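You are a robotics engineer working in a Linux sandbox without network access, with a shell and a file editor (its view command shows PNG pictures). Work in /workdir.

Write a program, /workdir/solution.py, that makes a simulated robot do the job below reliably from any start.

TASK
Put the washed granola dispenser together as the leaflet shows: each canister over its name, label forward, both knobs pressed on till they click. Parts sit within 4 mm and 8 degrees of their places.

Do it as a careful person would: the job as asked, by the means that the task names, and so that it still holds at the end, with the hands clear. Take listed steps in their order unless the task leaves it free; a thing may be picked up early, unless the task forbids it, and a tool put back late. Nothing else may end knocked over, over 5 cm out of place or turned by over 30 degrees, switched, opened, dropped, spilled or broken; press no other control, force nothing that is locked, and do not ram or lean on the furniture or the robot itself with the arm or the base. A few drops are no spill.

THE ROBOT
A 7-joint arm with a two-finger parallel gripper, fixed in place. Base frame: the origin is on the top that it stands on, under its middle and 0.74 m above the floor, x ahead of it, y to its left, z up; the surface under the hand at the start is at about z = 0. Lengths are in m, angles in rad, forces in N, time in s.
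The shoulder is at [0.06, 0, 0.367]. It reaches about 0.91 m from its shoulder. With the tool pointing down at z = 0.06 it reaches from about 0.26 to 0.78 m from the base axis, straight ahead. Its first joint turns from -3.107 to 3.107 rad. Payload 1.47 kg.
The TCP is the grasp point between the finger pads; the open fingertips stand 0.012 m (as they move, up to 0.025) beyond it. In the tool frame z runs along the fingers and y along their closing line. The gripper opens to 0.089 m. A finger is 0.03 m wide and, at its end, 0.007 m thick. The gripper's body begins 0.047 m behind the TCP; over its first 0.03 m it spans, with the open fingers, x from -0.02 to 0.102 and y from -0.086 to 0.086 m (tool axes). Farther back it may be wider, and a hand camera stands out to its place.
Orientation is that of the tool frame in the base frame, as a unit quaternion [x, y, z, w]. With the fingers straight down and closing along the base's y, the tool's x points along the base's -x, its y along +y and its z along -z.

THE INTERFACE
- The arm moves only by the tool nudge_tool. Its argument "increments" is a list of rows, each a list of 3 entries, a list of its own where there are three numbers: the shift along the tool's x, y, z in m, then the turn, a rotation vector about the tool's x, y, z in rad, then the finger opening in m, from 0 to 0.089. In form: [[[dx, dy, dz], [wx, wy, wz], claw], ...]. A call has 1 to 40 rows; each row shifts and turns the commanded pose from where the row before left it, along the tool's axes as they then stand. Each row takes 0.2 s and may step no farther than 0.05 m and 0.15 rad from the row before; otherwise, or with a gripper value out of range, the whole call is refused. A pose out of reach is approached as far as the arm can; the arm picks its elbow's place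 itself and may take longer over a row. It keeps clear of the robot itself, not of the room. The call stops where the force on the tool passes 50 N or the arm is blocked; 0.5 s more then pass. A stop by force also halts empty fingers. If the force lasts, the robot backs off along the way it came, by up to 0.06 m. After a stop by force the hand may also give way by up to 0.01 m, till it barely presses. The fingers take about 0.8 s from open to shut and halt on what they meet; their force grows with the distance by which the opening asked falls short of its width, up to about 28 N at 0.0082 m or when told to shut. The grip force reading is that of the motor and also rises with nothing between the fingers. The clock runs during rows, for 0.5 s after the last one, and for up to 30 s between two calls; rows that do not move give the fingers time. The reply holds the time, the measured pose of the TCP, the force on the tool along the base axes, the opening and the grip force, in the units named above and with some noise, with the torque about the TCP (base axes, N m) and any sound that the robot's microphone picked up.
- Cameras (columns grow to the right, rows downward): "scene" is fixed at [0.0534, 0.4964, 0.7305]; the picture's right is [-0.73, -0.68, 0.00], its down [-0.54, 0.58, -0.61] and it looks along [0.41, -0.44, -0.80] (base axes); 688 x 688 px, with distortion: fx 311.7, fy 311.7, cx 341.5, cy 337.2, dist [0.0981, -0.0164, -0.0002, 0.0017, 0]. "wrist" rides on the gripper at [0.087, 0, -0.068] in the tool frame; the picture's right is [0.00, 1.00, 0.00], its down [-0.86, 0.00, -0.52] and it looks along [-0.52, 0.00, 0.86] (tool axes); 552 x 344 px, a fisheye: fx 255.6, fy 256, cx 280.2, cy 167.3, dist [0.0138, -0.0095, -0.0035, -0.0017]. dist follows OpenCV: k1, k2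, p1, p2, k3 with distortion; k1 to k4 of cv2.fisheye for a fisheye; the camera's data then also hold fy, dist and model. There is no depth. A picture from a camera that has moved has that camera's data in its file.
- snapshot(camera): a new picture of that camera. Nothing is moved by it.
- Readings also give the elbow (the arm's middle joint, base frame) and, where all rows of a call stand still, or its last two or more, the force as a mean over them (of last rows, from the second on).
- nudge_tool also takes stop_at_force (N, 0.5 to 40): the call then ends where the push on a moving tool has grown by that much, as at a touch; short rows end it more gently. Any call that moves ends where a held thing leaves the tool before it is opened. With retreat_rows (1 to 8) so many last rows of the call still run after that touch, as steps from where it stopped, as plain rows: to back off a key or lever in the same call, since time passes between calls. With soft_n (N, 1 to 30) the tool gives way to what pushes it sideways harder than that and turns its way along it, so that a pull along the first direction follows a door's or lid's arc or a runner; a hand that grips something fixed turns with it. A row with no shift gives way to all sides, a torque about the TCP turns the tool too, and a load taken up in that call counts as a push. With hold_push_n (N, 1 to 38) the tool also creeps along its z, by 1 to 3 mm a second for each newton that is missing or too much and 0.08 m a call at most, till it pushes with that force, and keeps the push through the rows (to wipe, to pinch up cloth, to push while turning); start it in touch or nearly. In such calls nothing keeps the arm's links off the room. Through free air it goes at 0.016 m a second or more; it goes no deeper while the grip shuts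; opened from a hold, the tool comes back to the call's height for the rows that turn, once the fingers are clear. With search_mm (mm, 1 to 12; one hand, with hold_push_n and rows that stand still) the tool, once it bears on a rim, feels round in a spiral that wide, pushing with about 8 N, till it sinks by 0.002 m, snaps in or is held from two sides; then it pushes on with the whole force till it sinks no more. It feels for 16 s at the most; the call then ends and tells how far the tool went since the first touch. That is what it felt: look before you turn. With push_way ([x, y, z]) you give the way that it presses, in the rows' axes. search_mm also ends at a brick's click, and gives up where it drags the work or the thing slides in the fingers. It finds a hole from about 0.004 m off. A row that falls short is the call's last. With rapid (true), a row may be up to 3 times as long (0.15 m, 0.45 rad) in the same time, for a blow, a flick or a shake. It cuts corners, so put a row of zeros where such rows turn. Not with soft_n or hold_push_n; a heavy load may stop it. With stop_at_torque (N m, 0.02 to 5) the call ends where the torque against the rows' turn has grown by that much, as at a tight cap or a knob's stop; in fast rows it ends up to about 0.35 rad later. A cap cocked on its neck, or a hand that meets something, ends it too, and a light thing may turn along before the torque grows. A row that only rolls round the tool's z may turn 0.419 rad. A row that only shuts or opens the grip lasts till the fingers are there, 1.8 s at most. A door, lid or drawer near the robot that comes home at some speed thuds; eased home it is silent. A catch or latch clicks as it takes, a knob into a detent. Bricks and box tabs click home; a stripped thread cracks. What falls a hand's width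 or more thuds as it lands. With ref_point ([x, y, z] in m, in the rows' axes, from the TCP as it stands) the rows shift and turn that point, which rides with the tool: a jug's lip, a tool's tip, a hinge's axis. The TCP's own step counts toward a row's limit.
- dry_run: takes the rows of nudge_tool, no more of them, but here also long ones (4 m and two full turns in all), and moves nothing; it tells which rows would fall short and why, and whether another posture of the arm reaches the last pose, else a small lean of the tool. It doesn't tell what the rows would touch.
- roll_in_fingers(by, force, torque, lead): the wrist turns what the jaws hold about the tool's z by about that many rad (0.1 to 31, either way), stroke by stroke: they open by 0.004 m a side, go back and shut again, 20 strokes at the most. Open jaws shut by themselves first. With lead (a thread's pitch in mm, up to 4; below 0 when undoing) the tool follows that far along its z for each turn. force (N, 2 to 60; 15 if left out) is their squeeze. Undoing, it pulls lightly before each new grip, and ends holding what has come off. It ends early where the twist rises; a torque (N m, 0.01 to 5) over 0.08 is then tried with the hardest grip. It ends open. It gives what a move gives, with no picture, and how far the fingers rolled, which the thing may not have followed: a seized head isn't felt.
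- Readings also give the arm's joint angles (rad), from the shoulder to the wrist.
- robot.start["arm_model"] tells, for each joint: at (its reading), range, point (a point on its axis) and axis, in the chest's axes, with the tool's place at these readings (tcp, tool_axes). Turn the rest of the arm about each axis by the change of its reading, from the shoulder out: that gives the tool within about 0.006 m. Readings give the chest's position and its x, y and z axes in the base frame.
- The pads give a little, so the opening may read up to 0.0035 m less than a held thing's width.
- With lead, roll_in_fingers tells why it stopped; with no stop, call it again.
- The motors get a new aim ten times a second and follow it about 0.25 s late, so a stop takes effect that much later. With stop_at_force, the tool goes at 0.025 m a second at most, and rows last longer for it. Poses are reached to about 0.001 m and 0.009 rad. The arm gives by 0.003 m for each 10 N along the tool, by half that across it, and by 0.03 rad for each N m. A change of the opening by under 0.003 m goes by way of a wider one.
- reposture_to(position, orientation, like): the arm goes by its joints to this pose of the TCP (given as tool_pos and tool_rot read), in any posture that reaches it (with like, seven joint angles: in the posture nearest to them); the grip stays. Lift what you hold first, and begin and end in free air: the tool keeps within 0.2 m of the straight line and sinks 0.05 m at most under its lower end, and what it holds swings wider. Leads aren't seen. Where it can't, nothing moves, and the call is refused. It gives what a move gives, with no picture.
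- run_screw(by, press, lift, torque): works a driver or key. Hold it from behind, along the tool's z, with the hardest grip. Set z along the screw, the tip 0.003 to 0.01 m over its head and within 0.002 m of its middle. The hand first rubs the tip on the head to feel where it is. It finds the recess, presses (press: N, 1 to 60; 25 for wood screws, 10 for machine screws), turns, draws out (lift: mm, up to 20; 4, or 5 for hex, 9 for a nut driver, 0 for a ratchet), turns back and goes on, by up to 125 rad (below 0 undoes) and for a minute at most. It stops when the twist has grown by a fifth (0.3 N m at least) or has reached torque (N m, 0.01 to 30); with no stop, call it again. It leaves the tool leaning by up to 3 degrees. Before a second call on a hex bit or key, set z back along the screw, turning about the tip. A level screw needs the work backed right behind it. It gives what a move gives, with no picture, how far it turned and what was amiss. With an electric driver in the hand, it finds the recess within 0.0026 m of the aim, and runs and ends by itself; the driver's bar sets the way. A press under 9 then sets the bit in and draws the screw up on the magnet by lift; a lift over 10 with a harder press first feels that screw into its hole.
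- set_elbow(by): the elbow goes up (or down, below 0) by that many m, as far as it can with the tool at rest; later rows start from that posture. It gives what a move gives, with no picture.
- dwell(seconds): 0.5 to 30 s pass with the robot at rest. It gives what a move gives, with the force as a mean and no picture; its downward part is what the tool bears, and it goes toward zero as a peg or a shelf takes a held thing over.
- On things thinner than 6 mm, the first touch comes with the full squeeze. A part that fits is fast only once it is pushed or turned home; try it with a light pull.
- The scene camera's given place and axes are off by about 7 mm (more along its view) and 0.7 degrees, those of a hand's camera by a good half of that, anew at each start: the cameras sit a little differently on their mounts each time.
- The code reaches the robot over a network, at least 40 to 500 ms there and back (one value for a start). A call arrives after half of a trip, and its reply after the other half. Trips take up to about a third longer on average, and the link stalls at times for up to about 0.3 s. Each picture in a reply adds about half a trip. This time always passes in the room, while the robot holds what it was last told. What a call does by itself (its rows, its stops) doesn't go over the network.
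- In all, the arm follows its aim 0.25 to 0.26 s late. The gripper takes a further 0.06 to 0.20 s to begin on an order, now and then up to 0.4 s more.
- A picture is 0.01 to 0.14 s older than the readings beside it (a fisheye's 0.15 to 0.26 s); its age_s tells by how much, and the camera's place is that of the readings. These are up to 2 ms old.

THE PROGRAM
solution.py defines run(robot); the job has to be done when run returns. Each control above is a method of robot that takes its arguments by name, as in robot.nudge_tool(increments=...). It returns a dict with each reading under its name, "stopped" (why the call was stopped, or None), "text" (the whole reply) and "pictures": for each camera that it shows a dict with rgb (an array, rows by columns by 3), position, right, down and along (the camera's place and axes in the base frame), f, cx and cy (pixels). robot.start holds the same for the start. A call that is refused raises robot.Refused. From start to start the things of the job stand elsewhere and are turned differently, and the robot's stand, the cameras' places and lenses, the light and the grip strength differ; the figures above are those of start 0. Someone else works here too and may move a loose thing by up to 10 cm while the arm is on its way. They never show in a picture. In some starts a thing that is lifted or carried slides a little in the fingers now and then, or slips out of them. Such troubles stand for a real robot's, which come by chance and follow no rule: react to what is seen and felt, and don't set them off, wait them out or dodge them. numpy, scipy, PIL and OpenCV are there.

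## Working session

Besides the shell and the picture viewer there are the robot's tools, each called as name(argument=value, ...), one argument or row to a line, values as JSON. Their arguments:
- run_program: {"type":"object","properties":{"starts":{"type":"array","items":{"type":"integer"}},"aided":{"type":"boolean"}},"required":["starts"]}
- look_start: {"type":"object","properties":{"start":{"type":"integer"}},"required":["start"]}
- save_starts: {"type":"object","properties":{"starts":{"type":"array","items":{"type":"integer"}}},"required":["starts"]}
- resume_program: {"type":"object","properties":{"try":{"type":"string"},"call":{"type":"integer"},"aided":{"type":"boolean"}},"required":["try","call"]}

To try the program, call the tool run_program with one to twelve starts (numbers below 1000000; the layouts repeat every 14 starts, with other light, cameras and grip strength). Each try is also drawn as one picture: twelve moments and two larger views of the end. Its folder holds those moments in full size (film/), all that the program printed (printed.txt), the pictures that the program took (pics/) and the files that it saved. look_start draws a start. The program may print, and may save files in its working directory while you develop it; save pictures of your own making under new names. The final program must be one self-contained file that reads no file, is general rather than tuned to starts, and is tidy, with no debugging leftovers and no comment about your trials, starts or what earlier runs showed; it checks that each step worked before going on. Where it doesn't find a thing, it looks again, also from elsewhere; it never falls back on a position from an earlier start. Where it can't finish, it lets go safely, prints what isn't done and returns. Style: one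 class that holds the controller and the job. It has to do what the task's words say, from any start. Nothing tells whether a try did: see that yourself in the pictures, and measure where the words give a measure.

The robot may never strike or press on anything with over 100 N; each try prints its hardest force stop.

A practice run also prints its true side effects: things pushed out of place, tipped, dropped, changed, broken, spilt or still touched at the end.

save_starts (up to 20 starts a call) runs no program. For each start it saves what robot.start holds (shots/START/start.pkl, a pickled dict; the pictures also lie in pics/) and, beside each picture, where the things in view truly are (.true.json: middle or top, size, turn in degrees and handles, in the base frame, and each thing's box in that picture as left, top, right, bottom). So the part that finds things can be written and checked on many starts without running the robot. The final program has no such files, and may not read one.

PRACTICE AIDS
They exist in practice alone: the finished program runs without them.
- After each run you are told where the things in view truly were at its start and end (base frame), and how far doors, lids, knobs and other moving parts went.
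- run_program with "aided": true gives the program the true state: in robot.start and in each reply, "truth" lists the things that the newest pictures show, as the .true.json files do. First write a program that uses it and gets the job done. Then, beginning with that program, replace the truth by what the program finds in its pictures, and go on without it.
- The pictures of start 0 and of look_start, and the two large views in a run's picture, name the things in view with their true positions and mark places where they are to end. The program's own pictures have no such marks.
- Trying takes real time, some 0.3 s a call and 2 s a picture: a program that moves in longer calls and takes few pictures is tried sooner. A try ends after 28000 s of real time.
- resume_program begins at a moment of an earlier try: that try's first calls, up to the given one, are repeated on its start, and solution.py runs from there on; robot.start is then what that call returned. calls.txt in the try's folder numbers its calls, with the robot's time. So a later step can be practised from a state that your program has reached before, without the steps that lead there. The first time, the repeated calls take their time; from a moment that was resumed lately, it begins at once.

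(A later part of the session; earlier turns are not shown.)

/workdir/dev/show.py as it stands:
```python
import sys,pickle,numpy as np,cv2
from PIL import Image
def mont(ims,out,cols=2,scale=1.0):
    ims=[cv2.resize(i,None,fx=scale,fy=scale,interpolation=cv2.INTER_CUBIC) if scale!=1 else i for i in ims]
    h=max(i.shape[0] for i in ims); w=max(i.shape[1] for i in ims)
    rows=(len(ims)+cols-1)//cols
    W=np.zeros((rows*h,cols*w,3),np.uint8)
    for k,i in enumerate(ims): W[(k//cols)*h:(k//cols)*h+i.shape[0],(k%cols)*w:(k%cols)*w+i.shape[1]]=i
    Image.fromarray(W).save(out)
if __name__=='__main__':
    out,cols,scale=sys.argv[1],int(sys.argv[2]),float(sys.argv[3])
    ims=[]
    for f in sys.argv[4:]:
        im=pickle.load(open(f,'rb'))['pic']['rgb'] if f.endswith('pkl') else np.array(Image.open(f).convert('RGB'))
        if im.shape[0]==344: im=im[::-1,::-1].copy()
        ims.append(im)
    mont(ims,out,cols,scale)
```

```bash
cd /workdir; sed -n 1,400p src/c_job.py
```

```text
# ---------------------------------------------------------------- the controller and the job

class Assembler:
    """Finds the stand and the parts, and fits the parts in the leaflet's order.

    A step that goes wrong raises RuntimeError; the job then takes stock and tries again."""

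    def __init__(self, robot):
        self.robot = robot
        self.reading = robot.start
        self.arm = arm_from(robot.start)
        self.opening = FULL_OPENING
        self.mount = inverse(self.tool) @ camera_pose(robot.start["pictures"]["wrist"])
        self.mount_error = np.eye(4)
        self.random = np.random.default_rng(0)
        self.unexplored_height = HULLS["leaflet"][..., 2].max()
        self.table = self.stand = self.held = None
        self.things = []
        self.fitted = {}
        self.red_side = None
        self.clicked = False
        self.lost_at = []
        self.mirages = []
        self.tried_grasps = []

    # ---- moving

    @property
    def tool(self):
        return pose(self.reading["tool_pos"], Rotation.from_quat(self.reading["tool_rot"]).as_rotvec())

    @property
    def joints(self):
        return np.array(self.reading["joint angles"])

    def heed(self, reading):
        """Keeps a reply, and checks that a held part is still there. False if the call was stopped."""
        self.reading = reading
        self.clicked |= bool(re.search(r"heard:.*(snap|click)", reading["text"]))
        if self.held and "left the tool" in str(reading["stopped"]):
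            self.reading = self.robot.nudge_tool(increments=[[[0, 0, 0], [0, 0, 0], 0]] * 3)
        if self.held and self.reading["opening"] < 0.4 * self.held.site.width:
            lost, self.held = self.held, None
            self.forget(lost, self.tool)
            raise RuntimeError(f"the {lost.kind} slipped out of the fingers")
        return not reading["stopped"]

    def send(self, rows, **options):
        return all(self.heed(self.robot.nudge_tool(increments=rows[first:first + 40], **options))
                   for first in range(0, len(rows), 40))

    def move(self, target, step=0.02, touch=None):
        """Goes straight to a pose; with `touch` (N) it ends at a contact. False if stopped."""
        start = self.tool
        shift, turn = target[:3, 3] - start[:3, 3], turn_of(inverse(start) @ target)
        count = int(max(np.linalg.norm(shift) / step, np.linalg.norm(turn) / min(0.12, 8 * step))) + 1
        rows = []
        for k in range(count):
            axes = (start @ pose(turn=turn * k / count))[:3, :3]
            rows.append([(shift @ axes / count).tolist(), (turn / count).tolist(), self.opening])
        return self.send(rows, **({"stop_at_force": touch} if touch else {}))

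    def feel_way(self, target, step=0.004):
        """Goes to a pose where things are close; False if something is in the way."""
        return self.move(target, step, touch=4) or self.move(target, 0.001, touch=4)

    def settle(self, target):
        """Takes out what is left of the error after a move through free air."""
        for _ in range(4):
            distance, angle = gap_between(self.tool, target)
            if distance < 0.0004 and angle < 0.004:
                break
            self.move(target, 0.004)

    def grip(self, opening):
        self.opening = float(np.clip(opening, 0, FULL_OPENING))
        self.send([[[0, 0, 0], [0, 0, 0], self.opening]] * 3)

    def travel(self, route, target):
        """Goes through postures to a pose."""
        if route is None:
            raise RuntimeError("there is no clear way")
        for first, second in zip(route, route[1:]):
            for count in range(1, 9):
                shares = np.linspace(0, 1, 2 * count + 1)[:, None]
                places = forward(self.arm, first + shares * (second - first))[0][:, :3, 3]
                if np.linalg.norm(places[1::2] - (places[:-1:2] + places[2::2]) / 2, axis=1).max() < 0.035:
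                    break
            for k in range(1, count + 1):
                posture = first + (second - first) * k / count
                tool = target if k == count and second is route[-1] else forward(self.arm, posture)[0][0]
                try:
                    arrived = self.heed(self.robot.reposture_to(
                        position=tool[:3, 3].tolist(), like=posture.tolist(),
                        orientation=Rotation.from_matrix(tool[:3, :3]).as_quat().tolist()))
                except self.robot.Refused:
                    arrived = self.move(tool)
                if not arrived or gap_between(self.tool, tool)[0] > 0.015:
                    raise RuntimeError("the arm was stopped on its way")

    # ---- planning

    def clearance(self, joints, tools, opening, load=None, spare_fingers=(), spare_load=(), absent=()):
        """For each posture, the room beyond the least allowed around the arm, the hand and a load.

        `load` is (kind, pose or poses in the tool's frame). The fingers or the load may touch the table
        and the things in `spare_fingers` or `spare_load`; the things in `absent` are not there."""
        centres, radii = arm_spheres(self.arm, joints)
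        bodies = [(centres, radii + 0.008, ()),
                  (transform_each(tools, box_points(palm_boxes(opening), 0.025)), 0.006, ()),
                  (transform_each(tools, box_points(finger_boxes(opening), 0.015)), 0.001, spare_fingers)]
        if load:
            bodies.append((transform_each(tools @ load[1], HULL_POINTS[load[0]]), 0.003, spare_load))
        room = np.full(len(tools), 0.05)
        for points, margin, spared in bodies:
            column = np.linalg.norm(points[..., :2] - self.arm.points[0, :2], axis=-1) - BASE_COLUMN_RADIUS
            distance = np.minimum(np.maximum(column, points[..., 2] - 0.44),
                                  points[..., 2] - self.unexplored_height + (0.02 if spared else 0))
            if self.table:
                distance = np.minimum(distance, TABLE_HALF_Y - transform(inverse(self.table.pose), points)[..., 1])
            middles = points.mean(axis=1)
            spread = np.linalg.norm(points[0] - middles[0], axis=1).max() + 2 * np.max(margin) + 0.05
            for place, hull in [(np.eye(4), PEDESTAL)] + [
                    (thing.pose, HULLS[thing.kind]) for thing in without(self.things, self.held, *spared, *absent)]:
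                near = distance_to_boxes(middles, place, hull) < spread
                if near.any():
                    distance[near] = np.minimum(distance[near], distance_to_boxes(points[near], place, hull))
            room = np.minimum(room, (distance - margin).min(axis=1))
        return room

    def route_to(self, goal):
        """Postures that lead to the posture `goal`: a short way with room to spare, or None."""
        def survey_postures(joints):
            tools = forward(self.arm, joints)[0]
            return tools, self.clearance(joints, tools, max(self.opening, self.reading["opening"]), load)

        def penalty(first, second):
            path = np.linspace(first, second, int(np.abs(second - first).max() / 0.04) + 3)
            tools, room = survey_postures(path)
            from_ends = np.linalg.norm(tools[:, None, :3, 3] - ends[:, :3, 3], axis=2)
            wanted = np.minimum((np.minimum(end_room, 0.03) - 0.004 + 0.2 * from_ends).min(axis=1), 0.03)
            if (room < np.minimum(wanted, 0.008)).any():
                return np.inf
            overhang = -self.table_margin((tools @ load[1])[:, :3, 3]).min() if load else -1
            return 150 * max((wanted - room).max(), 0) + 20 * max(overhang + 0.03, 0)

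        pair = np.array([self.joints, goal])
        load = (self.held.kind, self.held.in_hand) if self.held else None
        ends, end_room = survey_postures(pair)
        if penalty(*pair) < 0.2:
            return list(pair)
        steps = [Z * 0.05, Z * 0.12, Z * 0.2]
        lifted = [shifted(end, step) for end in ends for step in (*steps, -0.06 * end[:3, 2], -0.12 * end[:3, 2])]
        lifted, reached = solve_joints(self.arm, np.array(lifted), np.repeat(pair, len(lifted) // 2, axis=0))
        shares = np.clip(self.random.uniform(-0.3, 1.3, (400, 1)), 0, 1)
        scatter = self.random.normal(size=(400, 7)) * (0.3, 0.3, 0, 0.3, 0.3, 0.4, 0.2) - (0, 0.25, 0, 0, 0, 0, 0)
        nodes = np.vstack([lifted[reached], pair[0] + shares * (pair[1] - pair[0]) + scatter])
        tools, room = survey_postures(nodes)
        usable = ((room > 0.015) & (joint_room(self.arm, nodes).min(axis=1) > 0.1) & (nodes[:, 3] > 0.4)
                  & (nodes[:, 3] < max(*pair[:, 3], 2.3)) & (tools[:, 2, 2] < ends[:, 2, 2].max() + 0.3))
        nodes = np.vstack([pair, nodes[usable][:150]])
        lengths = 0.4 + np.linalg.norm((nodes[:, None] - nodes) * (1, 1.5, 1, 1, 0.5, 0.5, 0.2), axis=2)
        checked = np.zeros(lengths.shape, bool)
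        for _ in range(600):
            before, order = dijkstra(lengths, indices=1, return_predecessors=True)[1], [0]
            if before[0] < 0:
                break
            while order[-1] != 1:
                order.append(before[order[-1]])
            open_legs = [(a, b) for a, b in zip(order, order[1:]) if not checked[a, b]]
            if not open_legs:
                return list(nodes[order])
            a, b = open_legs[-1]
            lengths[a, b] = lengths[b, a] = lengths[a, b] + penalty(nodes[a], nodes[b])
            checked[a, b] = checked[b, a] = True
        return None

    def rate_paths(self, paths, opening, load=None, **spared):
        """Costs of short tool paths (candidates x points x 4 x 4) and the postures at their ends.

        Each begins at the work and leads away from it; the load counts from its second point on."""
        joints, good = solve_joints(self.arm, paths[:, 0])
        cost, room = np.zeros(len(paths)), np.full(len(paths), np.inf)
        for k in range(paths.shape[1]):
            if k and good.any():
                onward, reached = solve_joints(self.arm, paths[good, k], joints[good], rounds=10)
                reached &= np.abs(onward - joints[good]).max(axis=1) < 0.7
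                joints[good] = onward
                good[good] = reached
            if not good.any():
                break
            carried = (load[0], np.broadcast_to(load[1], (len(paths), 4, 4))[good]) if load and k else None
            cost = np.maximum(cost, posture_cost(self.arm, joints))
            room[good] = np.minimum(room[good], self.clearance(joints[good], paths[good, k], opening, carried, **spared))
            good &= room > 0
        return np.where(good, cost + 1.5 * np.clip(1 - room / 0.012, 0, 1) ** 2, np.inf), joints

    def plan_look(self, point, distance, slants, avoid):
        """The easiest pose and posture in which the hand camera faces a point, away from other viewpoints."""
        cameras, cost = [], []
        for slant in slants:
            for bearing, roll in product(spins(8 if slant else 1), spins(8)):
                turn = bearing @ pose(turn=X * (np.pi + slant)) @ roll
                cameras.append(shifted(turn, point - distance * turn[:3, 2]))
                cost.append(3 * abs(slant - slants[0]))
        cameras = np.array(cameras)
        tools = cameras @ inverse(self.mount)
        rated, joints = self.rate_paths(tools[:, None], self.opening)
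        cost = (cost + rated + 0.25 * np.abs(joints - self.joints).sum(axis=1) + 2 * (1 + tools[:, 2, 2])
                + 3 * (self.clearance(joints, tools, self.opening) < 0.03))
        for view in avoid:
            apart = np.linalg.norm(cameras[:, :3, 3] - view.camera[:3, 3], axis=1)
            cost += 8 * np.maximum(1 - apart / (0.6 * distance), 0)
        best = cost.argmin()
        return SimpleNamespace(cost=cost[best], tool=tools[best], joints=joints[best])

    def rate_table_work(self, thing, tools, in_hand, width):
        """For tool poses that take a part or set it down: the cost, the best way out and the posture at its end."""
        back = -tools[:, None, :3, 2]
        ways = np.concatenate([np.broadcast_to(Z, back.shape), back, unit(back * (1, 1, 0) + 0.25 * Z)], axis=1)
        paths = np.tile(tools[:, None, None], (1, 3, 5, 1, 1))
        paths[:, :, 1:, :3, 3] += Z * 0.012 + ways[:, :, None] * np.array([0, 0.03, 0.06, 0.09])[:, None]
        in_hand = np.repeat(np.broadcast_to(in_hand, tools.shape), 3, axis=0)
        around = [self.stand, *self.fitted.values()] if thing is not self.held and self.on_stand(thing) else []
        cost, joints = self.rate_paths(paths.reshape(-1, 5, 4, 4), min(width + SLACK, FULL_OPENING), (thing.kind, in_hand),
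                                       spare_fingers=[thing], spare_load=[thing, *around],
                                       absent=[thing] if thing is self.held else [])
        cost = cost.reshape(-1, 3) + (0, 0.05, 1)
        best = np.arange(len(tools)), cost.argmin(axis=1)
        return cost[best], paths[best], joints.reshape(-1, 3, 7)[best]

    def plan_grasp(self, thing, floors_at, grasp_cost, onward_cost):
        """The cheapest way to take a part, counting what is to be done with it; None if there is none."""
        best, height = SimpleNamespace(cost=np.inf), self.level_at(thing)
        for site in GRIP_SITES[thing.kind]:
            options = [SimpleNamespace(site=site, place=place, in_hand=inverse(grasp), cost=cost + grasp_cost(grasp))
                       for place in thing.pose @ np.array(spins(SYMMETRY[thing.kind]))
                       for grasp, cost in grasps_at(site, [*floors_at(site), level_under(place, height)])]
            options, onward = sorted(options, key=lambda option: option.cost), {}
            while options and options[0].cost < best.cost:
                batch, options = options[:60], options[60:]
                tools = np.array([option.place @ inverse(option.in_hand) for option in batch])
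                rated = self.rate_table_work(thing, tools, [option.in_hand for option in batch], site.width)
                for option, cost, option.path, option.joints in zip(batch, *rated):
                    gaps = [gap_between(option.path[0], tried) for tried in self.tried_grasps]
                    option.cost += cost + sum(distance < 0.015 and angle < 0.3 for distance, angle in gaps)
                for option in sorted(batch, key=lambda option: option.cost):
                    if option.cost < best.cost:
                        key = option.in_hand.tobytes()
                        if key not in onward:
                            onward[key] = onward_cost(option.in_hand, site.width)
                        option.cost += onward[key]
                        best = min(best, option, key=lambda option: option.cost)
        return best if np.isfinite(best.cost) else None

    def plan_fit(self, kind, side, in_hand, width, absent=()):
        """The best way to bring a held part to its seat: its cost, the symmetry used, the hover pose."""
        seat, turns = self.seat(kind, side), np.array(spins(SYMMETRY[kind]))
        tools = seat @ turns @ inverse(in_hand)
        first = self.release_height(kind, tools[0], width) + 0.002
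        paths = np.stack([shifted(tools, seat[:3, 2] * (first + d)) for d in (0, 0.03, HOVER[kind])], axis=1)
        stack = [self.stand] + [part for (_, at), part in self.fitted.items() if at == side]
        inside = [self.fitted["housing", side]] if kind == "wheel" else []
        cost, joints = self.rate_paths(paths, width + RELEASE, (kind, in_hand),
                                       spare_fingers=inside, spare_load=stack, absent=absent)
        if kind == "knob":
            cost += 2 * np.abs(tools[:, 2, 1]) + (1 + tools[:, 2, 2])
        best = cost.argmin()
        return SimpleNamespace(cost=cost[best], spin=turns[best], hover=paths[best, -1], joints=joints[best])

    def plan_take_and_fit(self, thing, side):
        return self.plan_grasp(thing, lambda site: site.floors, lambda grasp: fitting_cost(thing.kind, grasp),
                               lambda in_hand, width: self.plan_fit(thing.kind, side, in_hand, width, [thing]).cost)

    def free_spots(self, thing):
        """A few places on the table, with their costs, where a part has room and is easy to take again."""
        cells = table_grid(self.table.pose, TABLE_HALF_X, TABLE_HALF_Y, 0.02)
        size = np.linalg.norm(HULL_POINTS[thing.kind][:, :2], axis=1).max()
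        room = np.minimum(self.table_margin(cells), distance_to_boxes(cells + Z * 0.07, np.eye(4), PEDESTAL)) - 0.03
        for other in without(self.things, thing):
            tall = transform(other.pose, HULL_POINTS[other.kind])[:, 2].max() > 0.07
            room = np.minimum(room, distance_to_boxes(cells + Z * 0.03, other.pose, HULLS[other.kind]) - 0.03 * tall)
        radius = np.linalg.norm(cells, axis=1)
        cost = (3 * np.clip(1 - (room - size) / 0.06, 0, 2) ** 2 + 15 * np.maximum(np.abs(radius - 0.48) - 0.1, 0)
                + 2 * np.linalg.norm(cells - thing.pose[:3, 3], axis=1))
        cost[(room < size) | (np.linalg.norm((cells - thing.pose[:3, 3])[:, :2], axis=1) < 0.04 * thing.moves)] = np.inf
        spots = []
        while len(spots) < 4 and np.isfinite(cost.min()):
            spots.append((cells[cost.argmin()], cost.min()))
            cost[np.linalg.norm(cells - spots[-1][0], axis=1) < 0.07] = np.inf
        return spots

    def plan_put(self, thing, rest, in_hand, width, spots):
        """The best way to set a held part down so that it lies like `rest`."""
        if not spots:
            return SimpleNamespace(cost=np.inf)
        places = np.array([shifted(spin @ rest, spot) for spot, _ in spots for spin in spins(12)])
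        cost, paths, joints = self.rate_table_work(thing, places @ inverse(in_hand), in_hand, width)
        cost += np.repeat([extra for _, extra in spots], 12) + 0.1 * np.abs(joints - self.joints).sum(axis=1)
        if thing.kind == "wheel":
            cost += 1 - places[:, :3, 1] @ self.stand.pose[:3, 1]
        best = cost.argmin()
        return SimpleNamespace(cost=cost[best], place=places[best], path=paths[best], joints=joints[best])

    def plan_move(self, thing):
        """A way to take a part so that it can be set down in the open, upright or nearer to it."""
        spots = self.free_spots(thing)
        for rest in sorted(RESTS[thing.kind], key=lambda rest: -rest[2, 2]):
            if rest[2, 2] > min(thing.pose[2, 2] + 0.3, 0.99):
                plan = self.plan_grasp(thing, lambda site: [level_under(rest)], lambda grasp: 1 + (rest @ grasp)[2, 2],
                                       lambda in_hand, width: self.plan_put(thing, rest, in_hand, width, spots).cost)
                if plan:
                    return plan
        return None

    # ---- what is known

    def loose(self):
        return [thing for thing in without(self.things, *self.fitted.values()) if thing.kind in STEPS]

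    def missing(self):
        return [kind for kind in STEPS if sum(thing.kind == kind for thing in self.things) < 2]

    def forget(self, thing, last_place):
        self.things = without(self.things, thing)
        self.lost_at.append(last_place[:3, 3] * (1, 1, 0))

    def table_margin(self, points):
        """How far inside the table's edge points lie."""
        return ((TABLE_HALF_X, TABLE_HALF_Y) - np.abs(transform(inverse(self.table.pose), points)[:, :2])).min(axis=1)

    def on_stand(self, thing):
        return transform(thing.pose, HULL_POINTS[thing.kind])[:, 2].min() > 0.07

    def level_at(self, thing):
        """The height of what the fingers would meet beside a part."""
        lowest = transform(thing.pose, MODELS[thing.kind].corners)[:, 2].min()
        return CUP_RIM if self.on_stand(thing) else max(lowest, 0.0)

    def seat(self, kind, side):
        """Where a part is to end; its z points back along the way in."""
        support = self.fitted.get((SUPPORTS.get(kind), side))
        if support:
            return support.pose @ inverse(SEATS[support.kind]) @ SEATS[kind]
        return self.stand.pose @ pose((side * CUP_X, CUP_Y, 0)) @ SEATS[kind]

    @staticmethod
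    def release_height(kind, tool, width):
        """How far over its seat a part is let go: the fingers on a spout end at the cup's rim."""
        if kind != "spout":
            return 0.0
        return max(CUP_RIM + 0.001 - transform(tool, box_points(finger_boxes(width), 0.05))[:, 2].min(), 0.0)

    # ---- looking

    def look(self):
        self.heed(self.robot.dwell(seconds=0.5))
        picture = self.robot.snapshot(camera="wrist")["pictures"]["wrist"]
        return make_view(picture, self.tool, self.reading["opening"], self.mount_error)

    def look_at(self, point, distance, slants=(0, 0.3, 0.6), avoid=()):
        """A list with a new picture of a point, or an empty one if the camera can't get there."""
        plan = self.plan_look(point, distance, slants, avoid)
        route = self.route_to(plan.joints) if np.isfinite(plan.cost) else None
        if route is None:
            return []
        self.travel(route, plan.tool)
        return [self.look()]

    def find_stand(self):
        """Looks all round from high up till the stand is seen, and gives the pictures."""
        cells = table_grid(np.eye(4), 0.85, 0.85, 0.008)
        cells = cells[np.abs(np.linalg.norm(cells, axis=1) - 0.55) < 0.3]
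        place, views, guesses = self.tool[:3, 3], [], []
        self.move(shifted(self.tool, Z * max(0.36 - place[2], 0)))
        for swing in (0, -0.5, 0.5):
            bearing = np.arctan2(place[1], place[0]) + swing
            above = np.array([0.4 * np.cos(bearing), 0.4 * np.sin(bearing), 0.41])
            self.move(shifted(self.tool, above - self.tool[:3, 3]))
            for angle in np.array([3, 1, -1, -3]) * np.copysign(np.pi / 4, self.joints[6]):
                self.move(self.tool @ pose(turn=Z * (angle - self.joints[6])))
                views.append(self.look())
                guesses += find(views[-1:], "stand", cells, 0.008, [], tries=2)
            stand = max(guesses, key=lambda guess: guess.score * min(guess.seen, 1000), default=None)
            if stand and likeness(stand) > 0.7:
                self.mount_error = calibrate(views, stand, [])
                self.stand = fit_on_table(views, "stand", stand.pose, 0.003, [])
                self.things = [self.stand]
                return views
        raise RuntimeError("the stand is nowhere to be seen")

    def find_furniture(self, views):
        """Finds the table, whose far edge meets the wall, and the leaflet on it."""
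        yaws = yaw_of(self.stand.pose) + np.array([-0.3, 0.3])
        cells = table_grid(self.stand.pose, 0.2, 0.2, 0.008)
        self.table = find(views, "table", cells, 0.008, self.things, yaws=yaws, tries=2)[0]
        cells = table_grid(self.table.pose, TABLE_HALF_X, TABLE_HALF_Y, 0.008)
        leaflets = find(views, "leaflet", cells, 0.008, [self.stand], yaws=yaws, tries=3)
```

```bash
cd /workdir; sed -n 400,800p src/c_job.py
```

```text
        leaflets = find(views, "leaflet", cells, 0.008, [self.stand], yaws=yaws, tries=3)
        self.things = [self.stand] + [leaflet for leaflet in leaflets[:1] if likeness(leaflet) > 0.6]

    def sweep_table(self, again, seen):
        """Pictures that cover the table; with `again` from closer by and aslant, away from those `seen`."""
        places = ([(x, y) for x in (-0.45, -0.15, 0.15, 0.45) for y in (-0.2, 0.15)] if again
                  else [(0, -0.19), (-0.3, -0.17), (-0.3, 0.07), (0, 0.09), (0.3, 0.07), (0.3, -0.17)])
        views = []
        for point in self.lost_at + [transform(self.table.pose, (x, y, 0)) for x, y in places]:
            radius = np.linalg.norm(point)
            point = point * np.clip(radius, 0.2 if again else 0.33, 0.8 if again else 0.75) / radius
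            views += self.look_at(point, 0.36, (0.6, 0.3, 0.9), seen + views) if again else self.look_at(point, 0.45)
        return views

    def free_cells(self, cells, others):
        """Those of some points on the table where a part could lie."""
        room = np.minimum(self.table_margin(cells), distance_to_boxes(cells + Z * 0.03, np.eye(4), PEDESTAL))
        for other in others:
            room = np.minimum(room, distance_to_boxes(cells + Z * 0.015, other.pose, HULLS[other.kind]) - 0.01
                              if other.kind != "stand" else distance_to_boxes(cells + Z * 0.005, other.pose, HULLS["stand"]))
        return cells[(room > 0.002) & (np.linalg.norm(cells, axis=1) < 0.95)]

    def gather(self, views, fallen):
        """Adds the missing parts that the pictures show; with `fallen` they may lie in any way."""
        def credit(thing):
            doubts = sum(np.linalg.norm(thing.pose[:3, 3] - place) < 0.015 for place in self.mirages)
            return likeness(thing) * 0.8 ** doubts

        cells = self.free_cells(table_grid(self.table.pose, TABLE_HALF_X, TABLE_HALF_Y, 0.006), self.things)
        if fallen:
            cells = np.vstack([cells, table_grid(self.stand.pose, 0.135, 0.063, 0.006) + Z * 0.0125])
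        found = [thing for kind in self.missing()
                 for thing in find(views, kind, cells, 0.006, self.things, RESTS[kind] if fallen else None)]
        for thing in sorted(found, key=credit, reverse=True):
            if (credit(thing) > 0.6 and thing.kind in self.missing()
                    and all(room_between(thing, other) > -0.008 for other in self.things)):
                if thing.kind == "canister":
                    thing.redness = redness(views, transform(thing.pose, MODELS["canister"].colour[1] * MM), self.things)
                self.things.append(thing)

    def survey(self):
        """Finds the table, the stand with its names, and the parts."""
        views = self.find_stand()
        self.find_furniture(views)
        swept = self.sweep_table(False, [])
        views += swept
        self.mount_error = calibrate(views, self.stand, [])
        self.find_furniture(views)
        self.unexplored_height = HULLS["canister"][..., 2].max()
        middle, close = transform(self.stand.pose, (0, 0, 0.11)), []
        for distance, slant in ((0.3, 0.75), (0.24, 0.5), (0.24, 0.5), (0.24, 0.5), (0.24, 0.5)):
            close += self.look_at(middle, distance, (slant, 0.3), close)
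        self.mount_error = calibrate(views + close, self.stand, [])
        if likeness(self.stand) < 0.6:
            raise RuntimeError("the stand does not look as it should")
        self.red_side = max((-1, 1), key=lambda side: redness(
            views + close, transform(self.stand.pose, (upright(22, -36, 106, 123) + X * side * CUP_X / MM) * MM), self.things))
        self.gather(swept + close[:2], fallen=False)
        if self.missing():
            self.gather(swept + self.sweep_table(True, swept), fallen=False)
        self.unexplored_height = 0.0

    def search(self):
        """Looks over the table for parts that are missing, and checks that the others lie as they did."""
        views = []
        for again in (False, True):
            views += self.sweep_table(again, views)
            self.follow_stand(views)
            for thing in self.loose():
                others = without(self.things, thing)
                refine(views, [thing], [on_table(thing.pose, 0.002, 0.03)], others)
                if thing.seen > 40 and likeness(thing) < 0.55:
                    self.things = others
            self.gather(views, fallen=True)
            if not self.missing():
                break
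        self.lost_at = []

    def follow_stand(self, views):
        """Checks where the stand is; if it has been moved, all that is on it moves along."""
        others = without(self.things, self.stand, *self.fitted.values())
        stand = new_thing("stand", self.stand.pose)
        refine(views, [stand], [on_table(stand.pose, 0.001, 0.01)], [*others, *self.fitted.values()])
        if stand.seen > 300 and likeness(stand) < 0.6:
            yaws = yaw_of(stand.pose) + np.array([-0.4, 0.4])
            guesses = find(views, "stand", table_grid(stand.pose, 0.12, 0.12, 0.004), 0.004, others, yaws=yaws, tries=2)
            stand = max([stand] + [guess for guess in guesses if likeness(guess) > 0.7], key=likeness)
        change = stand.pose @ inverse(self.stand.pose)
        if gap_between(stand.pose, self.stand.pose)[0] > 0.0015 and likeness(stand) > 0.6:
            for thing in (self.stand, *self.fitted.values()):
                thing.pose = change @ thing.pose

    def follow_part(self, thing):
        """Looks where a loose part lies now, and gives the change of its pose; None if it is not in sight."""
        view, others = self.look(), without(self.things, thing)
        here = new_thing(thing.kind, thing.pose)
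        search_near([view], here, on_table(here.pose, 0.001, 0.001 / size_of(here.kind)), (3, 3, 0, 0, 0, 2), others)
        refine([view], [here], [on_table(here.pose, 0.002, 0.05)], others)
        rest = shifted(thing.pose, -transform(thing.pose, middle_of(thing.kind)) * (1, 1, 0))
        cells = self.free_cells(table_grid(thing.pose, 0.12, 0.12, 0.004), others)
        best = max([here, *find([view], thing.kind, cells, 0.004, others, [rest], tries=3)],
                   key=lambda guess: likeness(guess) + 0.12 * (guess is here))
        if likeness(best) < (0.55 if best is here else 0.7):
            self.mirages.append(thing.pose[:3, 3])
            self.forget(thing, thing.pose)
            return None
        before, thing.pose = thing.pose, nearest_twin(thing.kind, best.pose, thing.pose)
        return thing.pose @ inverse(before)

    def has_slid(self, view, margin, adopt):
        """Measures how the held part sits in the fingers; a slide counts if it fits better by `margin`."""
        thing, others = self.held, without(self.things, self.held)
        steady, slid = (new_thing(thing.kind, view.tool @ thing.as_gripped) for _ in range(2))
        pivot = transform(steady.pose, middle_of(thing.kind))
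        refine([view], [steady], [freedom(view.tool, [0.0003] * 3, (0.003, 0.005, 0.003), pivot)], others)
        turn = 0.0015 / max(size_of(thing.kind), 0.04)
        search_near([view], slid, freedom(view.tool, (0.0015, 0, 0.0015), (0, turn, 0), pivot),
                    (11, 0, 10, 0, int(0.2 / turn), 0), others)
        refine([view], [slid], [freedom(view.tool, (0.002, 0.0003, 0.002), (0.008, 0.03, 0.008), pivot)], others,
               reaches=(3, 3, 2.5, 2, 1.5))
        moved = likeness(slid) > likeness(steady) + margin
        if moved and adopt:
            thing.as_gripped = thing.in_hand = inverse(view.tool) @ slid.pose
        elif adopt and likeness(steady) > 0.6:
            thing.in_hand = inverse(view.tool) @ steady.pose
        return moved

    def is_seated(self, thing, side, views):
        """Measures a part on the stand, and tells whether it sits in its place."""
        kind, others = thing.kind, without(self.things, thing)
        seat, spin = self.seat(kind, side), 1.0 if kind == "wheel" else 0.0
        pivot, best = transform(seat, middle_of(kind)), new_thing(kind, thing.pose)
        search_near(views, best, freedom(seat, [0.001] * 3, (0, 0.07, 0.02), pivot), (2, 2, 0, 0, int(7 * spin), 1), others)
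        refine(views, [best], [freedom(seat, (0.001, 0.001, 0.0005), (0.005, 0.005 + 0.05 * spin, 0.02), pivot)], others)
        if likeness(best) < 0.85:
            astray = new_thing(kind, shifted(best.pose, seat[:3, 2] * 0.014))
            turn = 0.0025 / size_of(kind)
            search_near(views, astray, freedom(seat, [0.0025] * 3, [turn] * 3, pivot), (3, 3, 7, 4, 4, 1), others)
            refine(views, [astray], [freedom(seat, [0.002] * 3, [0.05] * 3, pivot)], others)
            if likeness(astray) > max(likeness(best) + 0.15, 0.7):
                best = astray
        thing.pose, thing.score = nearest_twin(kind, best.pose, seat), best.score
        if likeness(best) < 0.4:
            self.forget(thing, seat)
            return False
        distance, angle = misfit(kind, thing.pose, seat)
        return distance < 0.004 and angle < 0.1

    # ---- handling

    def take(self, thing, plan):
        """Grips a part and lifts it. It is looked at from above and again between the fingers."""
        self.grip(plan.site.width + SLACK)
        self.travel(self.route_to(plan.joints), plan.path[-1])
        path = plan.path
        try:
            for stops in ((1, 0), ()):
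                change = self.follow_part(thing)
                distance, angle = gap_between(path[0], change @ path[0]) if change is not None else (1, 1)
                if distance > (0.006 if stops else 0.003) or angle > 0.14:
                    raise RuntimeError(f"the {thing.kind} is not where it was")
                path = change @ path
                if not all(self.feel_way(path[stop]) for stop in stops):
                    self.tried_grasps.append(path[0])
                    raise RuntimeError(f"the fingers met something on their way to the {thing.kind}")
                self.settle(path[0])
            self.grip(0)
            self.tried_grasps.append(path[0])
            if abs(self.reading["opening"] - plan.site.width) > min(0.004, 0.6 * plan.site.width):
                self.grip(plan.site.width + SLACK)
                raise RuntimeError(f"the fingers did not close on the {thing.kind}")
        except RuntimeError:
            self.withdraw(path)
            raise
        self.held, thing.site = thing, plan.site
        thing.in_hand = thing.as_gripped = plan.in_hand
        self.move(path[1], 0.005)
        if not self.move(path[-1]):
            raise RuntimeError(f"the {thing.kind} could not be lifted")

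    def withdraw(self, path):
        """Leaves the work along the rest of a path."""
        if gap_between(self.tool, path[-1])[0] > gap_between(path[1], path[-1])[0]:
            self.move(path[1], 0.005)
        self.move(path[-1], 0.01)

    def put_down(self):
        """Sets the held part down in the open, as upright as the hand can."""
        thing = self.held
        self.has_slid(self.look(), 0.08, adopt=True)
        spots, fingers = self.free_spots(thing), box_points(finger_boxes(thing.site.width), 0.05)
        for rest in sorted(RESTS[thing.kind], key=lambda rest: -rest[2, 2]):
            lowest = transform(rest @ inverse(thing.in_hand), fingers)[:, 2].min()
            plan = self.plan_put(thing, shifted(rest, Z * max(0.001 - lowest, 0)), thing.in_hand, thing.site.width, spots)
            if lowest > -0.012 and np.isfinite(plan.cost):
                break
        else:
            raise RuntimeError(f"there is no place to set the {thing.kind} down")
        self.travel(self.route_to(plan.joints), plan.path[-1])
        self.feel_way(plan.path[1])
        self.feel_way(plan.path[0], 0.0015)
        self.held, thing.pose = None, shifted(plan.place, Z * min(lowest - 0.001, 0))
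        thing.moves += 1
        self.grip(thing.site.width + SLACK)
        self.withdraw(plan.path)
        self.follow_part(thing)

    def press_home(self, kind, goal, way):
        """Feels a part into its seat from just before it. A knob has to click."""
        self.clicked = False
        beyond = {"spout": 0.0, "knob": 0.006}.get(kind, 0.003)
        for force in (4, 6, 8, 10) if kind == "knob" else (3, 4):
            self.move(shifted(goal, -way * beyond), 0.0006 if kind == "knob" else 0.001, touch=force)
            left = (self.tool - goal)[:3, 3] @ way
            if self.clicked if kind == "knob" else left < 0.002:
                return True
            if kind == "knob" and left > 0.012 and force > 4:
                break
        return False

    def insert(self, side):
        """Brings the held part to its seat, lets go of it there and draws back."""
        thing, kind, width = self.held, self.held.kind, self.held.site.width
        plan = self.plan_fit(kind, side, thing.in_hand, width)
        self.travel(self.route_to(plan.joints) if np.isfinite(plan.cost) else None, plan.hover)
        for attempt, probe in enumerate(PROBES):
            view = self.look()
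            self.has_slid(view, 0.08, adopt=True)
            self.follow_stand([view])
            fingers = transform(inverse(thing.in_hand), box_points(finger_boxes(width), 0.05))
            if kind != "spout" and any((fingers @ floor[:3]).min() + floor[3] < -0.003 for floor in thing.site.floors):
                raise RuntimeError(f"the {kind} has slid too deep into the fingers")
            seat = self.seat(kind, side)
            goal, way = seat @ pose(probe) @ plan.spin @ inverse(thing.in_hand), seat[:3, 2]
            goal = shifted(goal, way * self.release_height(kind, goal, width))
            hover, entry = shifted(goal, way * HOVER[kind]), shifted(goal, way * ENTRY[kind])
            if gap_between(self.tool, hover)[0] > 0.03:
                raise RuntimeError("the stand is not where it was")
            self.move(hover, 0.005)
            if self.feel_way(entry):
                self.settle(entry)
                slid = attempt < 3 and self.has_slid(self.look(), 0.15, adopt=False)
                if not slid and self.press_home(kind, goal, way):
                    self.held, thing.pose = None, nearest_twin(kind, seat @ pose(probe) @ plan.spin, seat)
                    self.grip(width + RELEASE)
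                    self.move(shifted(self.tool, way * HOVER[kind]), 0.008)
                    return
            self.move(shifted(self.tool, way * ((hover - self.tool)[:3, 3] @ way)), 0.006)
        raise RuntimeError(f"the {kind} would not go in")

    def inspect(self, thing, side):
        """Checks a part that has been let go on the stand, and measures the housing that carries it."""
        top = transform(thing.pose, middle_of(thing.kind)) + Z * middle_of(thing.kind)[2]
        views = [self.look()]
        views += self.look_at(top, 0.22, (0.3, 0, 0.6), views)
        self.follow_stand(views)
        if thing.kind in ("wheel", "knob"):
            self.confirm(self.fitted["housing", side], side, views)
        self.confirm(thing, side, views)

    def confirm(self, thing, side, views):
        self.fitted.pop((thing.kind, side), None)
        if not self.is_seated(thing, side, views):
            raise RuntimeError(f"the {thing.kind} does not sit in its place")
        self.fitted[thing.kind, side] = thing

    # ---- the job

    def open_places(self):
        """The places still to be filled, in order; the side farther from the arm comes first."""
        far = 1 if self.stand.pose[:3, 0] @ self.stand.pose[:3, 3] > 0 else -1
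        return [(kind, side) for kind in STEPS for side in (far, -far) if (kind, side) not in self.fitted]

    def parts_for(self, kind, side):
        """The loose parts that suit a place: a canister's label has the colour of its name on the stand."""
        parts = [thing for thing in self.loose() if thing.kind == kind]
        if kind != "canister":
            return [thing for thing in parts if self.on_stand(thing)] or parts
        both = sorted((thing for thing in self.things if thing.kind == kind), key=lambda thing: thing.redness)
        return [thing for thing in parts if len(both) == 2 and thing is both[side == self.red_side]]

    def bring_out(self, thing):
        """Moves a part that can't be fitted from where it lies, or else a part that is in its way."""
        plan = self.plan_move(thing)
        for other in sorted(without(self.loose(), thing), key=lambda other: room_between(thing, other))[:3]:
            if plan is None and room_between(thing, other) < 0.12 and other.moves < 2:
                plan = self.plan_move(other)
                if plan:
                    thing = other
        if plan is None:
            raise RuntimeError(f"the {thing.kind} is out of reach")
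        self.take(thing, plan)
        self.put_down()

    def lids_cut_off(self):
        """The lids that would be hard to reach once the canisters stand on the dispenser."""
        things = self.things
        self.things = ([thing for thing in things if thing.kind != "canister"]
                       + [new_thing("canister", self.seat("canister", side)) for side in (-1, 1)])
        lids = [thing for thing in self.loose() if thing.kind == "lid" and not thing.moves]
        plans = [self.plan_grasp(lid, lambda site: [], lambda grasp: fitting_cost("lid", grasp), lambda *_: 0) for lid in lids]
        self.things = things
        return [lid for lid, plan in zip(lids, plans) if plan is None or plan.cost > 2.5]

    def advance(self):
        """Does the next thing that brings the job forward."""
        if self.held:
            return self.put_down()
        kind, side = self.open_places()[0]
        if self.lost_at or kind in self.missing():
            self.grip(FULL_OPENING)
            self.search()
        parts = self.parts_for(kind, side)
        if not parts:
            raise RuntimeError(f"a {kind} is nowhere to be seen")
        if kind == "canister" and (kind, -side) not in self.fitted:
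            for lid in self.lids_cut_off():
                lid.moves += 1
                return self.bring_out(lid)
        plans = [(self.plan_take_and_fit(thing, side), thing) for thing in parts]
        plan, thing = min(plans, key=lambda pair: pair[0].cost if pair[0] else np.inf)
        if plan is None or (plan.cost > 7 and not thing.moves and self.plan_move(thing)):
            return self.bring_out(thing)
        self.take(thing, plan)
        self.insert(side)
        self.inspect(thing, side)
        return None

    def let_go(self):
        """Lowers a part that is still held onto whatever is under it."""
        if self.held:
            self.move(shifted(self.tool, -Z * self.tool[2, 3]), 0.004, touch=4)
            width, self.held = self.held.site.width, None
            self.grip(width + SLACK)
            self.move(shifted(self.tool, Z * 0.08), 0.008)

    def run(self):
        tries = {}
        try:
            self.survey()
            while self.open_places():
                place = self.open_places()[0]
                tries[place] = tries.get(place, 0) + 1
                if tries[place] > 14:
                    break
                try:
                    self.advance()
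                except (RuntimeError, self.robot.Refused) as setback:
                    print(f"Setback: {setback}.")
            if self.held:
                self.put_down()
            self.look_at(transform(self.stand.pose, (0, 0, 0.2)), 0.35, (0.5, 0.3, 0))
        except (RuntimeError, self.robot.Refused) as setback:
            print(f"Giving up: {setback}.")
            self.let_go()
        left = [f"{'left' if side < 0 else 'right'} {kind}" for kind in STEPS for side in (-1, 1)
                if (kind, side) not in self.fitted]
        print(f"Not done: {', '.join(left)}." if left else "The dispenser is put together.")


def run(robot):
    Assembler(robot).run()
```

```bash
cd /workdir; cat dev/kin.py; cat dev/build.sh; cat dev/h4.py | head -80; ls dev
```

```text
from vt import *
HE=pickle.load(open('he.pkl','rb'))
class Fake:
    class Refused(Exception): pass
    def __init__(s,S):
        s.start=S; s.arm=arm_from(S); s.q=np.array(S['joint angles']); s.T=pose(S['tool_pos'],Rotation.from_quat(S['tool_rot']).as_rotvec()); s.op=0.089; s.w=0; s.bad=0
    def rd(s): return {'tool_pos':s.T[:3,3],'tool_rot':Rotation.from_matrix(s.T[:3,:3]).as_quat(),'joint angles':s.q.copy(),'opening':max(s.op,s.w),'stopped':None,'text':'heard: snap'}
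    def nudge_tool(s,increments,**k):
        for d,w,c in increments: s.T=s.T@pose(d,w); s.op=c
        q,ok=solve_joints(s.arm,s.T[None],s.q[None]); s.q=q[0]; s.bad+=not ok[0]
        return s.rd()
    def reposture_to(s,position,orientation,like):
        s.T=pose(position,Rotation.from_quat(orientation).as_rotvec()); s.q=solve_joints(s.arm,s.T[None],np.array([like]))[0][0]; return s.rd()
    def dwell(s,seconds): return s.rd()
class K(Assembler):
    out=''
    def survey(s):
        s.things=[new_thing(t.kind,t.pose) for t in s.truth]
        for t,u in zip(s.things,s.truth): t.redness=u.colour=='orange'
        s.stand=[t for t in s.things if t.kind=='stand'][0]; s.table=new_thing('table',s.stand.pose@pose((0,0.055,0))); s.red_side=-1; s.unexplored_height=0
        s.robot.T=shifted(s.robot.T,Z*0.1); s.heed(s.robot.nudge_tool([])); s.look_at(transform(s.stand.pose,(0,0,0.11)),0.3)
    def look(s): return SimpleNamespace(camera=s.tool@s.mount)
    def follow_part(s,t): return np.eye(4)
    def follow_stand(s,v): pass
    def has_slid(s,*a,**k): return False
    def is_seated(s,t,side,views):
        if len(views)<2: s.out+='(noview)'
        return True
    def take(s,thing,plan):
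        s.robot.w=plan.site.width; s.out+=' %s%.1f/%d'%(thing.kind[:2],plan.cost,np.degrees(np.arccos(min(1,-plan.path[0][2,2])))); super().take(thing,plan)
    def put_down(s): s.out+='>put'; super().put_down()
    def route_to(s,g):
        t0=time.time(); r=super().route_to(g)
        if time.time()-t0>3 or r is None: s.out+='[rt %s %.0fs]'%(r and len(r),time.time()-t0)
        return r
def layout(i):
    d=[d for d in sorted(HE) if int(d[-2:])%14==i][0]
    V=[SimpleNamespace(rec=pickle.load(open(f,'rb'))) for f in sorted(glob.glob(d+'/p00[0-7]_*.pkl'))]
    return truth_things(V)
if __name__=='__main__':
  for i in map(int,sys.argv[1:]):
    R=Fake(pickle.load(open(f'../shots/{i}/start.pkl','rb'))); k=K(R); k.truth=layout(i); t0=time.time()
    import io,contextlib,collections; b=io.StringIO()
    with contextlib.redirect_stdout(b): k.run()
    print(i,k.out,dict(collections.Counter(b.getvalue().strip().split('\n'))),'bad',R.bad,'%.0fs'%(time.time()-t0),flush=True)
#!/bin/bash
cd /workdir; cat src/a_geometry.py src/b_vision.py src/c_job.py dev/truthlib.py > dev/lib.py

LOG=open('log.txt','a',buffering=1)
def log(*a): print(*[np.round(x,4) if isinstance(x,(np.ndarray,float)) else x for x in a],file=LOG)
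class Dev(Assembler):
    n=0
    def snap(self,tag,cam='wrist'):
        self.rest()
        r=self.robot.snapshot(camera=cam); pic=dict(r['pictures'][cam]); self.truth=r.get('truth') or []
        rec=dict(pic={k:v for k,v in pic.items() if k!='rgb'},png=cv2.imencode('.png',pic['rgb'])[1].tobytes(),tool=self.tool,opening=self.reading['opening'],truth=self.truth,tag=tag,
                 things=[(t.kind,t.pose,t.colour) for t in self.things],held=None if not self.held else (self.held.kind,self.held.in_hand),joints=self.joints)
        pickle.dump(rec,open('p%03d_%s.pkl'%(self.n,tag),'wb')); self.n+=1
        return pic
    def tr(self,kind,near):
        c=[t for t in self.truth if KIND[t['name']]==kind]
        if not c: return None
        t=min(c,key=lambda t:np.linalg.norm(np.array(t['centre'])-near))
        return t if np.linalg.norm(np.array(t['centre'])-near)<0.15 else None
    def rel(self,kind,near):
        t=self.tr(kind,near)
        if t: log('   truth',kind,'in stand',1000*transform(inverse(self.stand.pose),t['centre']),'yaw',t['yaw']-np.degrees(yaw_of(self.stand.pose)),'tilt',t['tilt'],t['foot_top_z'])
    def state(self,tag):
        r=self.reading; log('  ',tag,'t',r['t'],'F',r['force'],'op',r['opening'],r['grasp_force'],str(r['stopped'])[:18],[l[:60] for l in r['text'].split('\n') if not re.match(r'(t|tool_pos|tool_rot|force|ft_torque|opening|grasp_force|joint angles|elbow|joints allow.*|stopped in.*|chest.*):',l)])
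    def lost(self,tag):
        if self.reading['opening']>0.001 and 'left the tool' not in str(self.reading['stopped']): return False
        log('LOST',tag,self.held.kind,'t',self.reading['t'],'tool',self.tool[:3,3],self.reading['text'][-300:])
        thing=self.held; self.held=None; at=self.tool[:3,3].copy(); self.snap('lost'); self.rest(2); self.snap('lost','scene'); self.grip(0.089)
        self.move(shifted(self.tool,Z*0.05)); at[2]=0
        v=self.plan_look(at,0.42)
        if v: self.travel(*v); self.snap('lost')
        for t in self.truth:
            if KIND[t['name']]==thing.kind: log('   lies',t['centre'],t['yaw'],t['tilt'],t['foot_top_z'])
        self.things=[t for t in self.things if t is not thing]; self.merge()
        return True
    def slide(self,tag):
        P=self.tool@self.held.in_hand; c=transform(P,CENTRE[self.held.kind]); t=self.tr(self.held.kind,c)
        if t: log('  ',tag,'t',self.reading['t'],'off(tool)',np.round(1000*(np.array(t['centre'])-c)@self.tool[:3,:3],1),'tilt',t['tilt'],'op',self.reading['opening'])
        return np.array(t['centre'])-c if t else np.zeros(3)
    def do(self,thing,side):
        kind=thing.kind; plan=self.plan(thing,side)
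        if plan is None: log('NO PLAN',kind); return
        g=plan.grasp; log(kind,side,'lean',np.degrees(g.lean),'cost',plan.cost)
        self.grip(g.width+g.slack)
        if not self.travel(plan.pick.path[-1],plan.pick.joints): log('  travel failed',self.reading['stopped'])
        self.snap('pick_'+kind)
        t=self.tr(kind,thing.pose[:3,3]); new=thing_from_truth(t).pose
        if gap_between(new,thing.pose)[0]>0.003:
            log('MOVED',gap_between(new,thing.pose)); thing.pose=new; return self.do(thing,side)
        path=plan.pick.path
        self.move(path[2]); self.move(path[0],step=0.004,touch=4); self.settle(path[0],0.0007)
        self.snap('near_'+kind)
        t=self.tr(kind,thing.pose[:3,3]); new=thing_from_truth(t).pose
        if gap_between(new,thing.pose)[0]>0.003:
            log('MOVED late',gap_between(new,thing.pose)); thing.pose=new; self.move(path[1]); self.move(path[-1]); return self.do(thing,side)
        self.grip(0); self.state('gripped')
        thing.in_hand=inverse(g.tool); self.held=thing
        if self.lost('grip'): return
        self.move(path[1],step=0.005)
        if self.lost('lift1'): return
        self.move(path[-1])
        if self.lost('lift2'): return
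        self.snap('held_'+kind); self.slide('held')
        fit=self.plan_fit(thing,side,thing.in_hand,g.width)
        if not self.travel(fit.hover,fit.joints): log('  travel failed',self.reading['stopped'])
        if self.lost('travel'): return
        self.snap('hover_'+kind); seat=self.seat(kind,side); off=self.slide('hover')
        if np.linalg.norm(off)>0.0025: thing.in_hand=inverse(self.tool)@shifted(self.tool@thing.in_hand,off)
        tool=seat@fit.spin@inverse(thing.in_hand); way=self.way_out(kind)
        tool=shifted(tool,way*self.release_height(kind,tool,g.width))
        entry={'spout':0.008,'housing':0.016,'wheel':0.05,'knob':0.022,'canister':0.017,'lid':0.013}[kind]
        self.move(shifted(tool,way*entry),step=0.01); self.settle(shifted(tool,way*entry))
        if self.lost('entry'): return
        self.snap('entry_'+kind); self.slide('entry')
        self.move(shifted(tool,-way*(0 if kind=='spout' else 0.004)),step=0.0015,touch=3); self.state('down')
        log('   above seat',1000*(self.tool-tool)[:3,3]@self.stand.pose[:3,:3])
        if self.lost('down'): return
        self.snap('down_'+kind)
        self.grip(g.width+RELEASE[kind]); self.held=None
        thing.pose=seat@fit.spin
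        self.move(shifted(self.tool,way*0.03),step=0.008); self.move(shifted(tool,way*HOVER[kind]))
        self.snap('done_'+kind); self.rel(kind,seat[:3,3]); self.fitted[kind,side]=thing
base.py
build.sh
cam.py
dims.json
dims.py
e1.py
e2.py
e3.py
e4.py
fit.py
h1.py
h2.py
h3.py
h4.py
he.pkl
he2.pkl
he4.npy
kin.py
lib.py
models.py
o0.txt
o1.txt
o2.txt
par4.pkl
pv.py
show.py
sm.py
t.py
t2.py
t3.py
t4.py
t5.py
truthlib.py
vt.py
```

```bash
cd /workdir; ls runs | tr '\n' ' '; ls runs/012_start21 | head -20; ls runs/012_start21/pics | head -6; cat runs/012_start21/pics/$(ls runs/012_start21/pics | grep json | head -1); df -h . | tail -1; cat dev/truthlib.py dev/vt.py dev/pv.py; nproc; free -g
```

```text
002_start1 003_start4 004_start4 005_start4 006_start4 007_start12 008_start12 009_start0 010_start0 011_start14 011_start15 011_start16 011_start17 011_start18 011_start19 011_start20 012_start21 012_start22 012_start23 012_start24 012_start25 012_start26 012_start27 012_start29 012_start31 012_start32 calls.txt
film
film.png
log.txt
p000_over.pkl
p001_scene.pkl
p002_survey.pkl
p003_survey.pkl
p004_survey.pkl
p005_survey.pkl
p006_survey.pkl
p007_survey.pkl
p008_pick_spout.pkl
p009_near_spout.pkl
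p010_held_spout.pkl
p011_hover_spout.pkl
p012_entry_spout.pkl
p013_down_spout.pkl
p014_done_spout.pkl
p015_pick_spout.pkl
000_scene.json
000_scene.png
000_wrist.json
000_wrist.png
005_wrist.json
005_wrist.png
{"position": [0.4003, 0.4941, 0.7313], "right": [-0.9988, -0.0499, 0.0], "down": [-0.035, 0.6996, -0.7136], "along": [0.0356, -0.7127, -0.7005], "f": 259.4, "cx": 341.5, "cy": 337.2, "fy": 259.4, "dist": [0.0981, -0.0164, -0.0002, 0.0017, 0], "model": "radial", "age_s": 0.117}/dev/vda        252G  1.9G   80G   3% /
import re,json,pickle
KIND={'black spout':'spout','wheel housing':'housing','paddle wheel':'wheel','ribbed knob':'knob','granola canister':'canister','muesli canister':'canister','canister lid':'lid','dispenser stand':'stand','leaflet':'leaflet'}
def thing_from_truth(t):
    k=KIND[t['name']]; c=np.array(t['centre']); T=pose((c[0],c[1],0),Z*np.radians(t['yaw']))
    if k=='wheel': T=T@pose((0,0.010,0.0197))
    if k=='leaflet': T=T@pose((0,-0.0965,0))
    return SimpleNamespace(kind=k,pose=T,colour={'granola canister':'orange','muesli canister':'green'}.get(t['name']),in_hand=None)
def offline_truth(i):
    T={}
    for c in ['scene','wrist']:
        for t in json.load(open(f'/workdir/shots/{i}/pics/000_{c}.true.json'))['things']: T[(t['name'],tuple(t['centre']))]=t
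    th=[thing_from_truth(t) for t in T.values()]
    if not any(t.kind=='stand' for t in th):
        th.append(thing_from_truth(dict(name='dispenser stand',**{2:dict(centre=[0.5,-0.171,0],yaw=180),12:dict(centre=[0.4,0.171,0],yaw=0)}[i])))
    st=[t for t in th if t.kind=='stand'][0]
    if not any(t.kind=='leaflet' for t in th):
        th.append(SimpleNamespace(kind='leaflet',pose=st.pose@pose((0.38,0.18,0)),colour=None))
    return th
import os; os.environ["OMP_NUM_THREADS"]=os.environ["OPENBLAS_NUM_THREADS"]="1"
import sys,glob,time,os
sys.path.insert(0,'/workdir/dev')
import lib
from lib import *
from pv import loadrec
from show import mont
np.set_printoptions(precision=2,suppress=True,linewidth=170)
def rview(f,err=np.eye(4)):
    r=loadrec(f); v=make_view(r['pic'],r['tool'],r['opening'],err); v.rec=r; v.name=f; return v
def draw(v,things,others=(),centre=None,size=None,out=550,gam=0.6):
    im=(255*(v.rgb/255)**gam).astype(np.uint8)
    if centre is None: s=out/552; uv=np.array([275.5,171.5]); shape=(out,int(out*344/552))
    else: uv=project(v,np.array([centre]))[0][0]; s=out/(size/np.linalg.norm(centre-v.camera[:3,3])*255); shape=(out,out)
    M=np.array([[-s,0,shape[0]/2+s*uv[0]],[0,-s,shape[1]/2+s*uv[1]]]); im=cv2.warpAffine(im,M,shape,flags=cv2.INTER_CUBIC)
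    for t in things:
        i=visible_edges(v,t.kind,t.pose,[o for o in (*things,*others) if o is not t])
        for u in project(v,transform(t.pose,lib.MODELS[t.kind].points[i]))[0]@M[:,:2].T+M[:,2]: cv2.circle(im,tuple(np.round(u*4).astype(int)),5 if centre is not None else 2,(255,0,255),-1,cv2.LINE_AA,2)
    return im
def truth_things(views):
    T={}
    for v in views:
        for t in v.rec['truth']: T[(t['name'],tuple(np.round(t['centre'],2)))]=t
    out=[]
    for t in T.values():
        n=thing_from_truth(t)
        if not any(o.kind==n.kind and np.linalg.norm(o.pose[:3,3]-n.pose[:3,3])<0.01 for o in out): out.append(n)
    return out
def flat(t,s=0.003,a=0.05): return freedom(np.eye(3),(s,s,0),(0,0,a),t.pose[:3,3])
CAMF=freedom(np.eye(3),[0.004]*3,[0.008]*3,np.zeros(3))
def survey_views(d,err=np.eye(4)): return [rview(f,err) for f in sorted(glob.glob(d+'/p00[0-7]_[os][vu]*.pkl'))]
import sys,pickle,numpy as np,cv2
sys.path.insert(0,'/workdir/dev')
from show import mont
def loadrec(f):
    r=pickle.load(open(f,'rb')); r['pic']=dict(r['pic']); r['pic']['rgb']=cv2.imdecode(np.frombuffer(r['png'],np.uint8),1); return r
if __name__=='__main__':
    out,cols,scale=sys.argv[1],int(sys.argv[2]),float(sys.argv[3]); ims=[]
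    for f in sys.argv[4:]:
        im=loadrec(f)['pic']['rgb']
        if im.shape[0]==344: im=im[::-1,::-1].copy()
        im=im.copy(); cv2.putText(im,f.split('/')[-1][:-4],(4,338),0,0.45,(255,255,0),1); ims.append(im)
    mont(ims,out,cols,scale)
2
               total        used        free      shared  buff/cache   available
Mem:               3           0           3           0           0           3
Swap:              0           0           0
```

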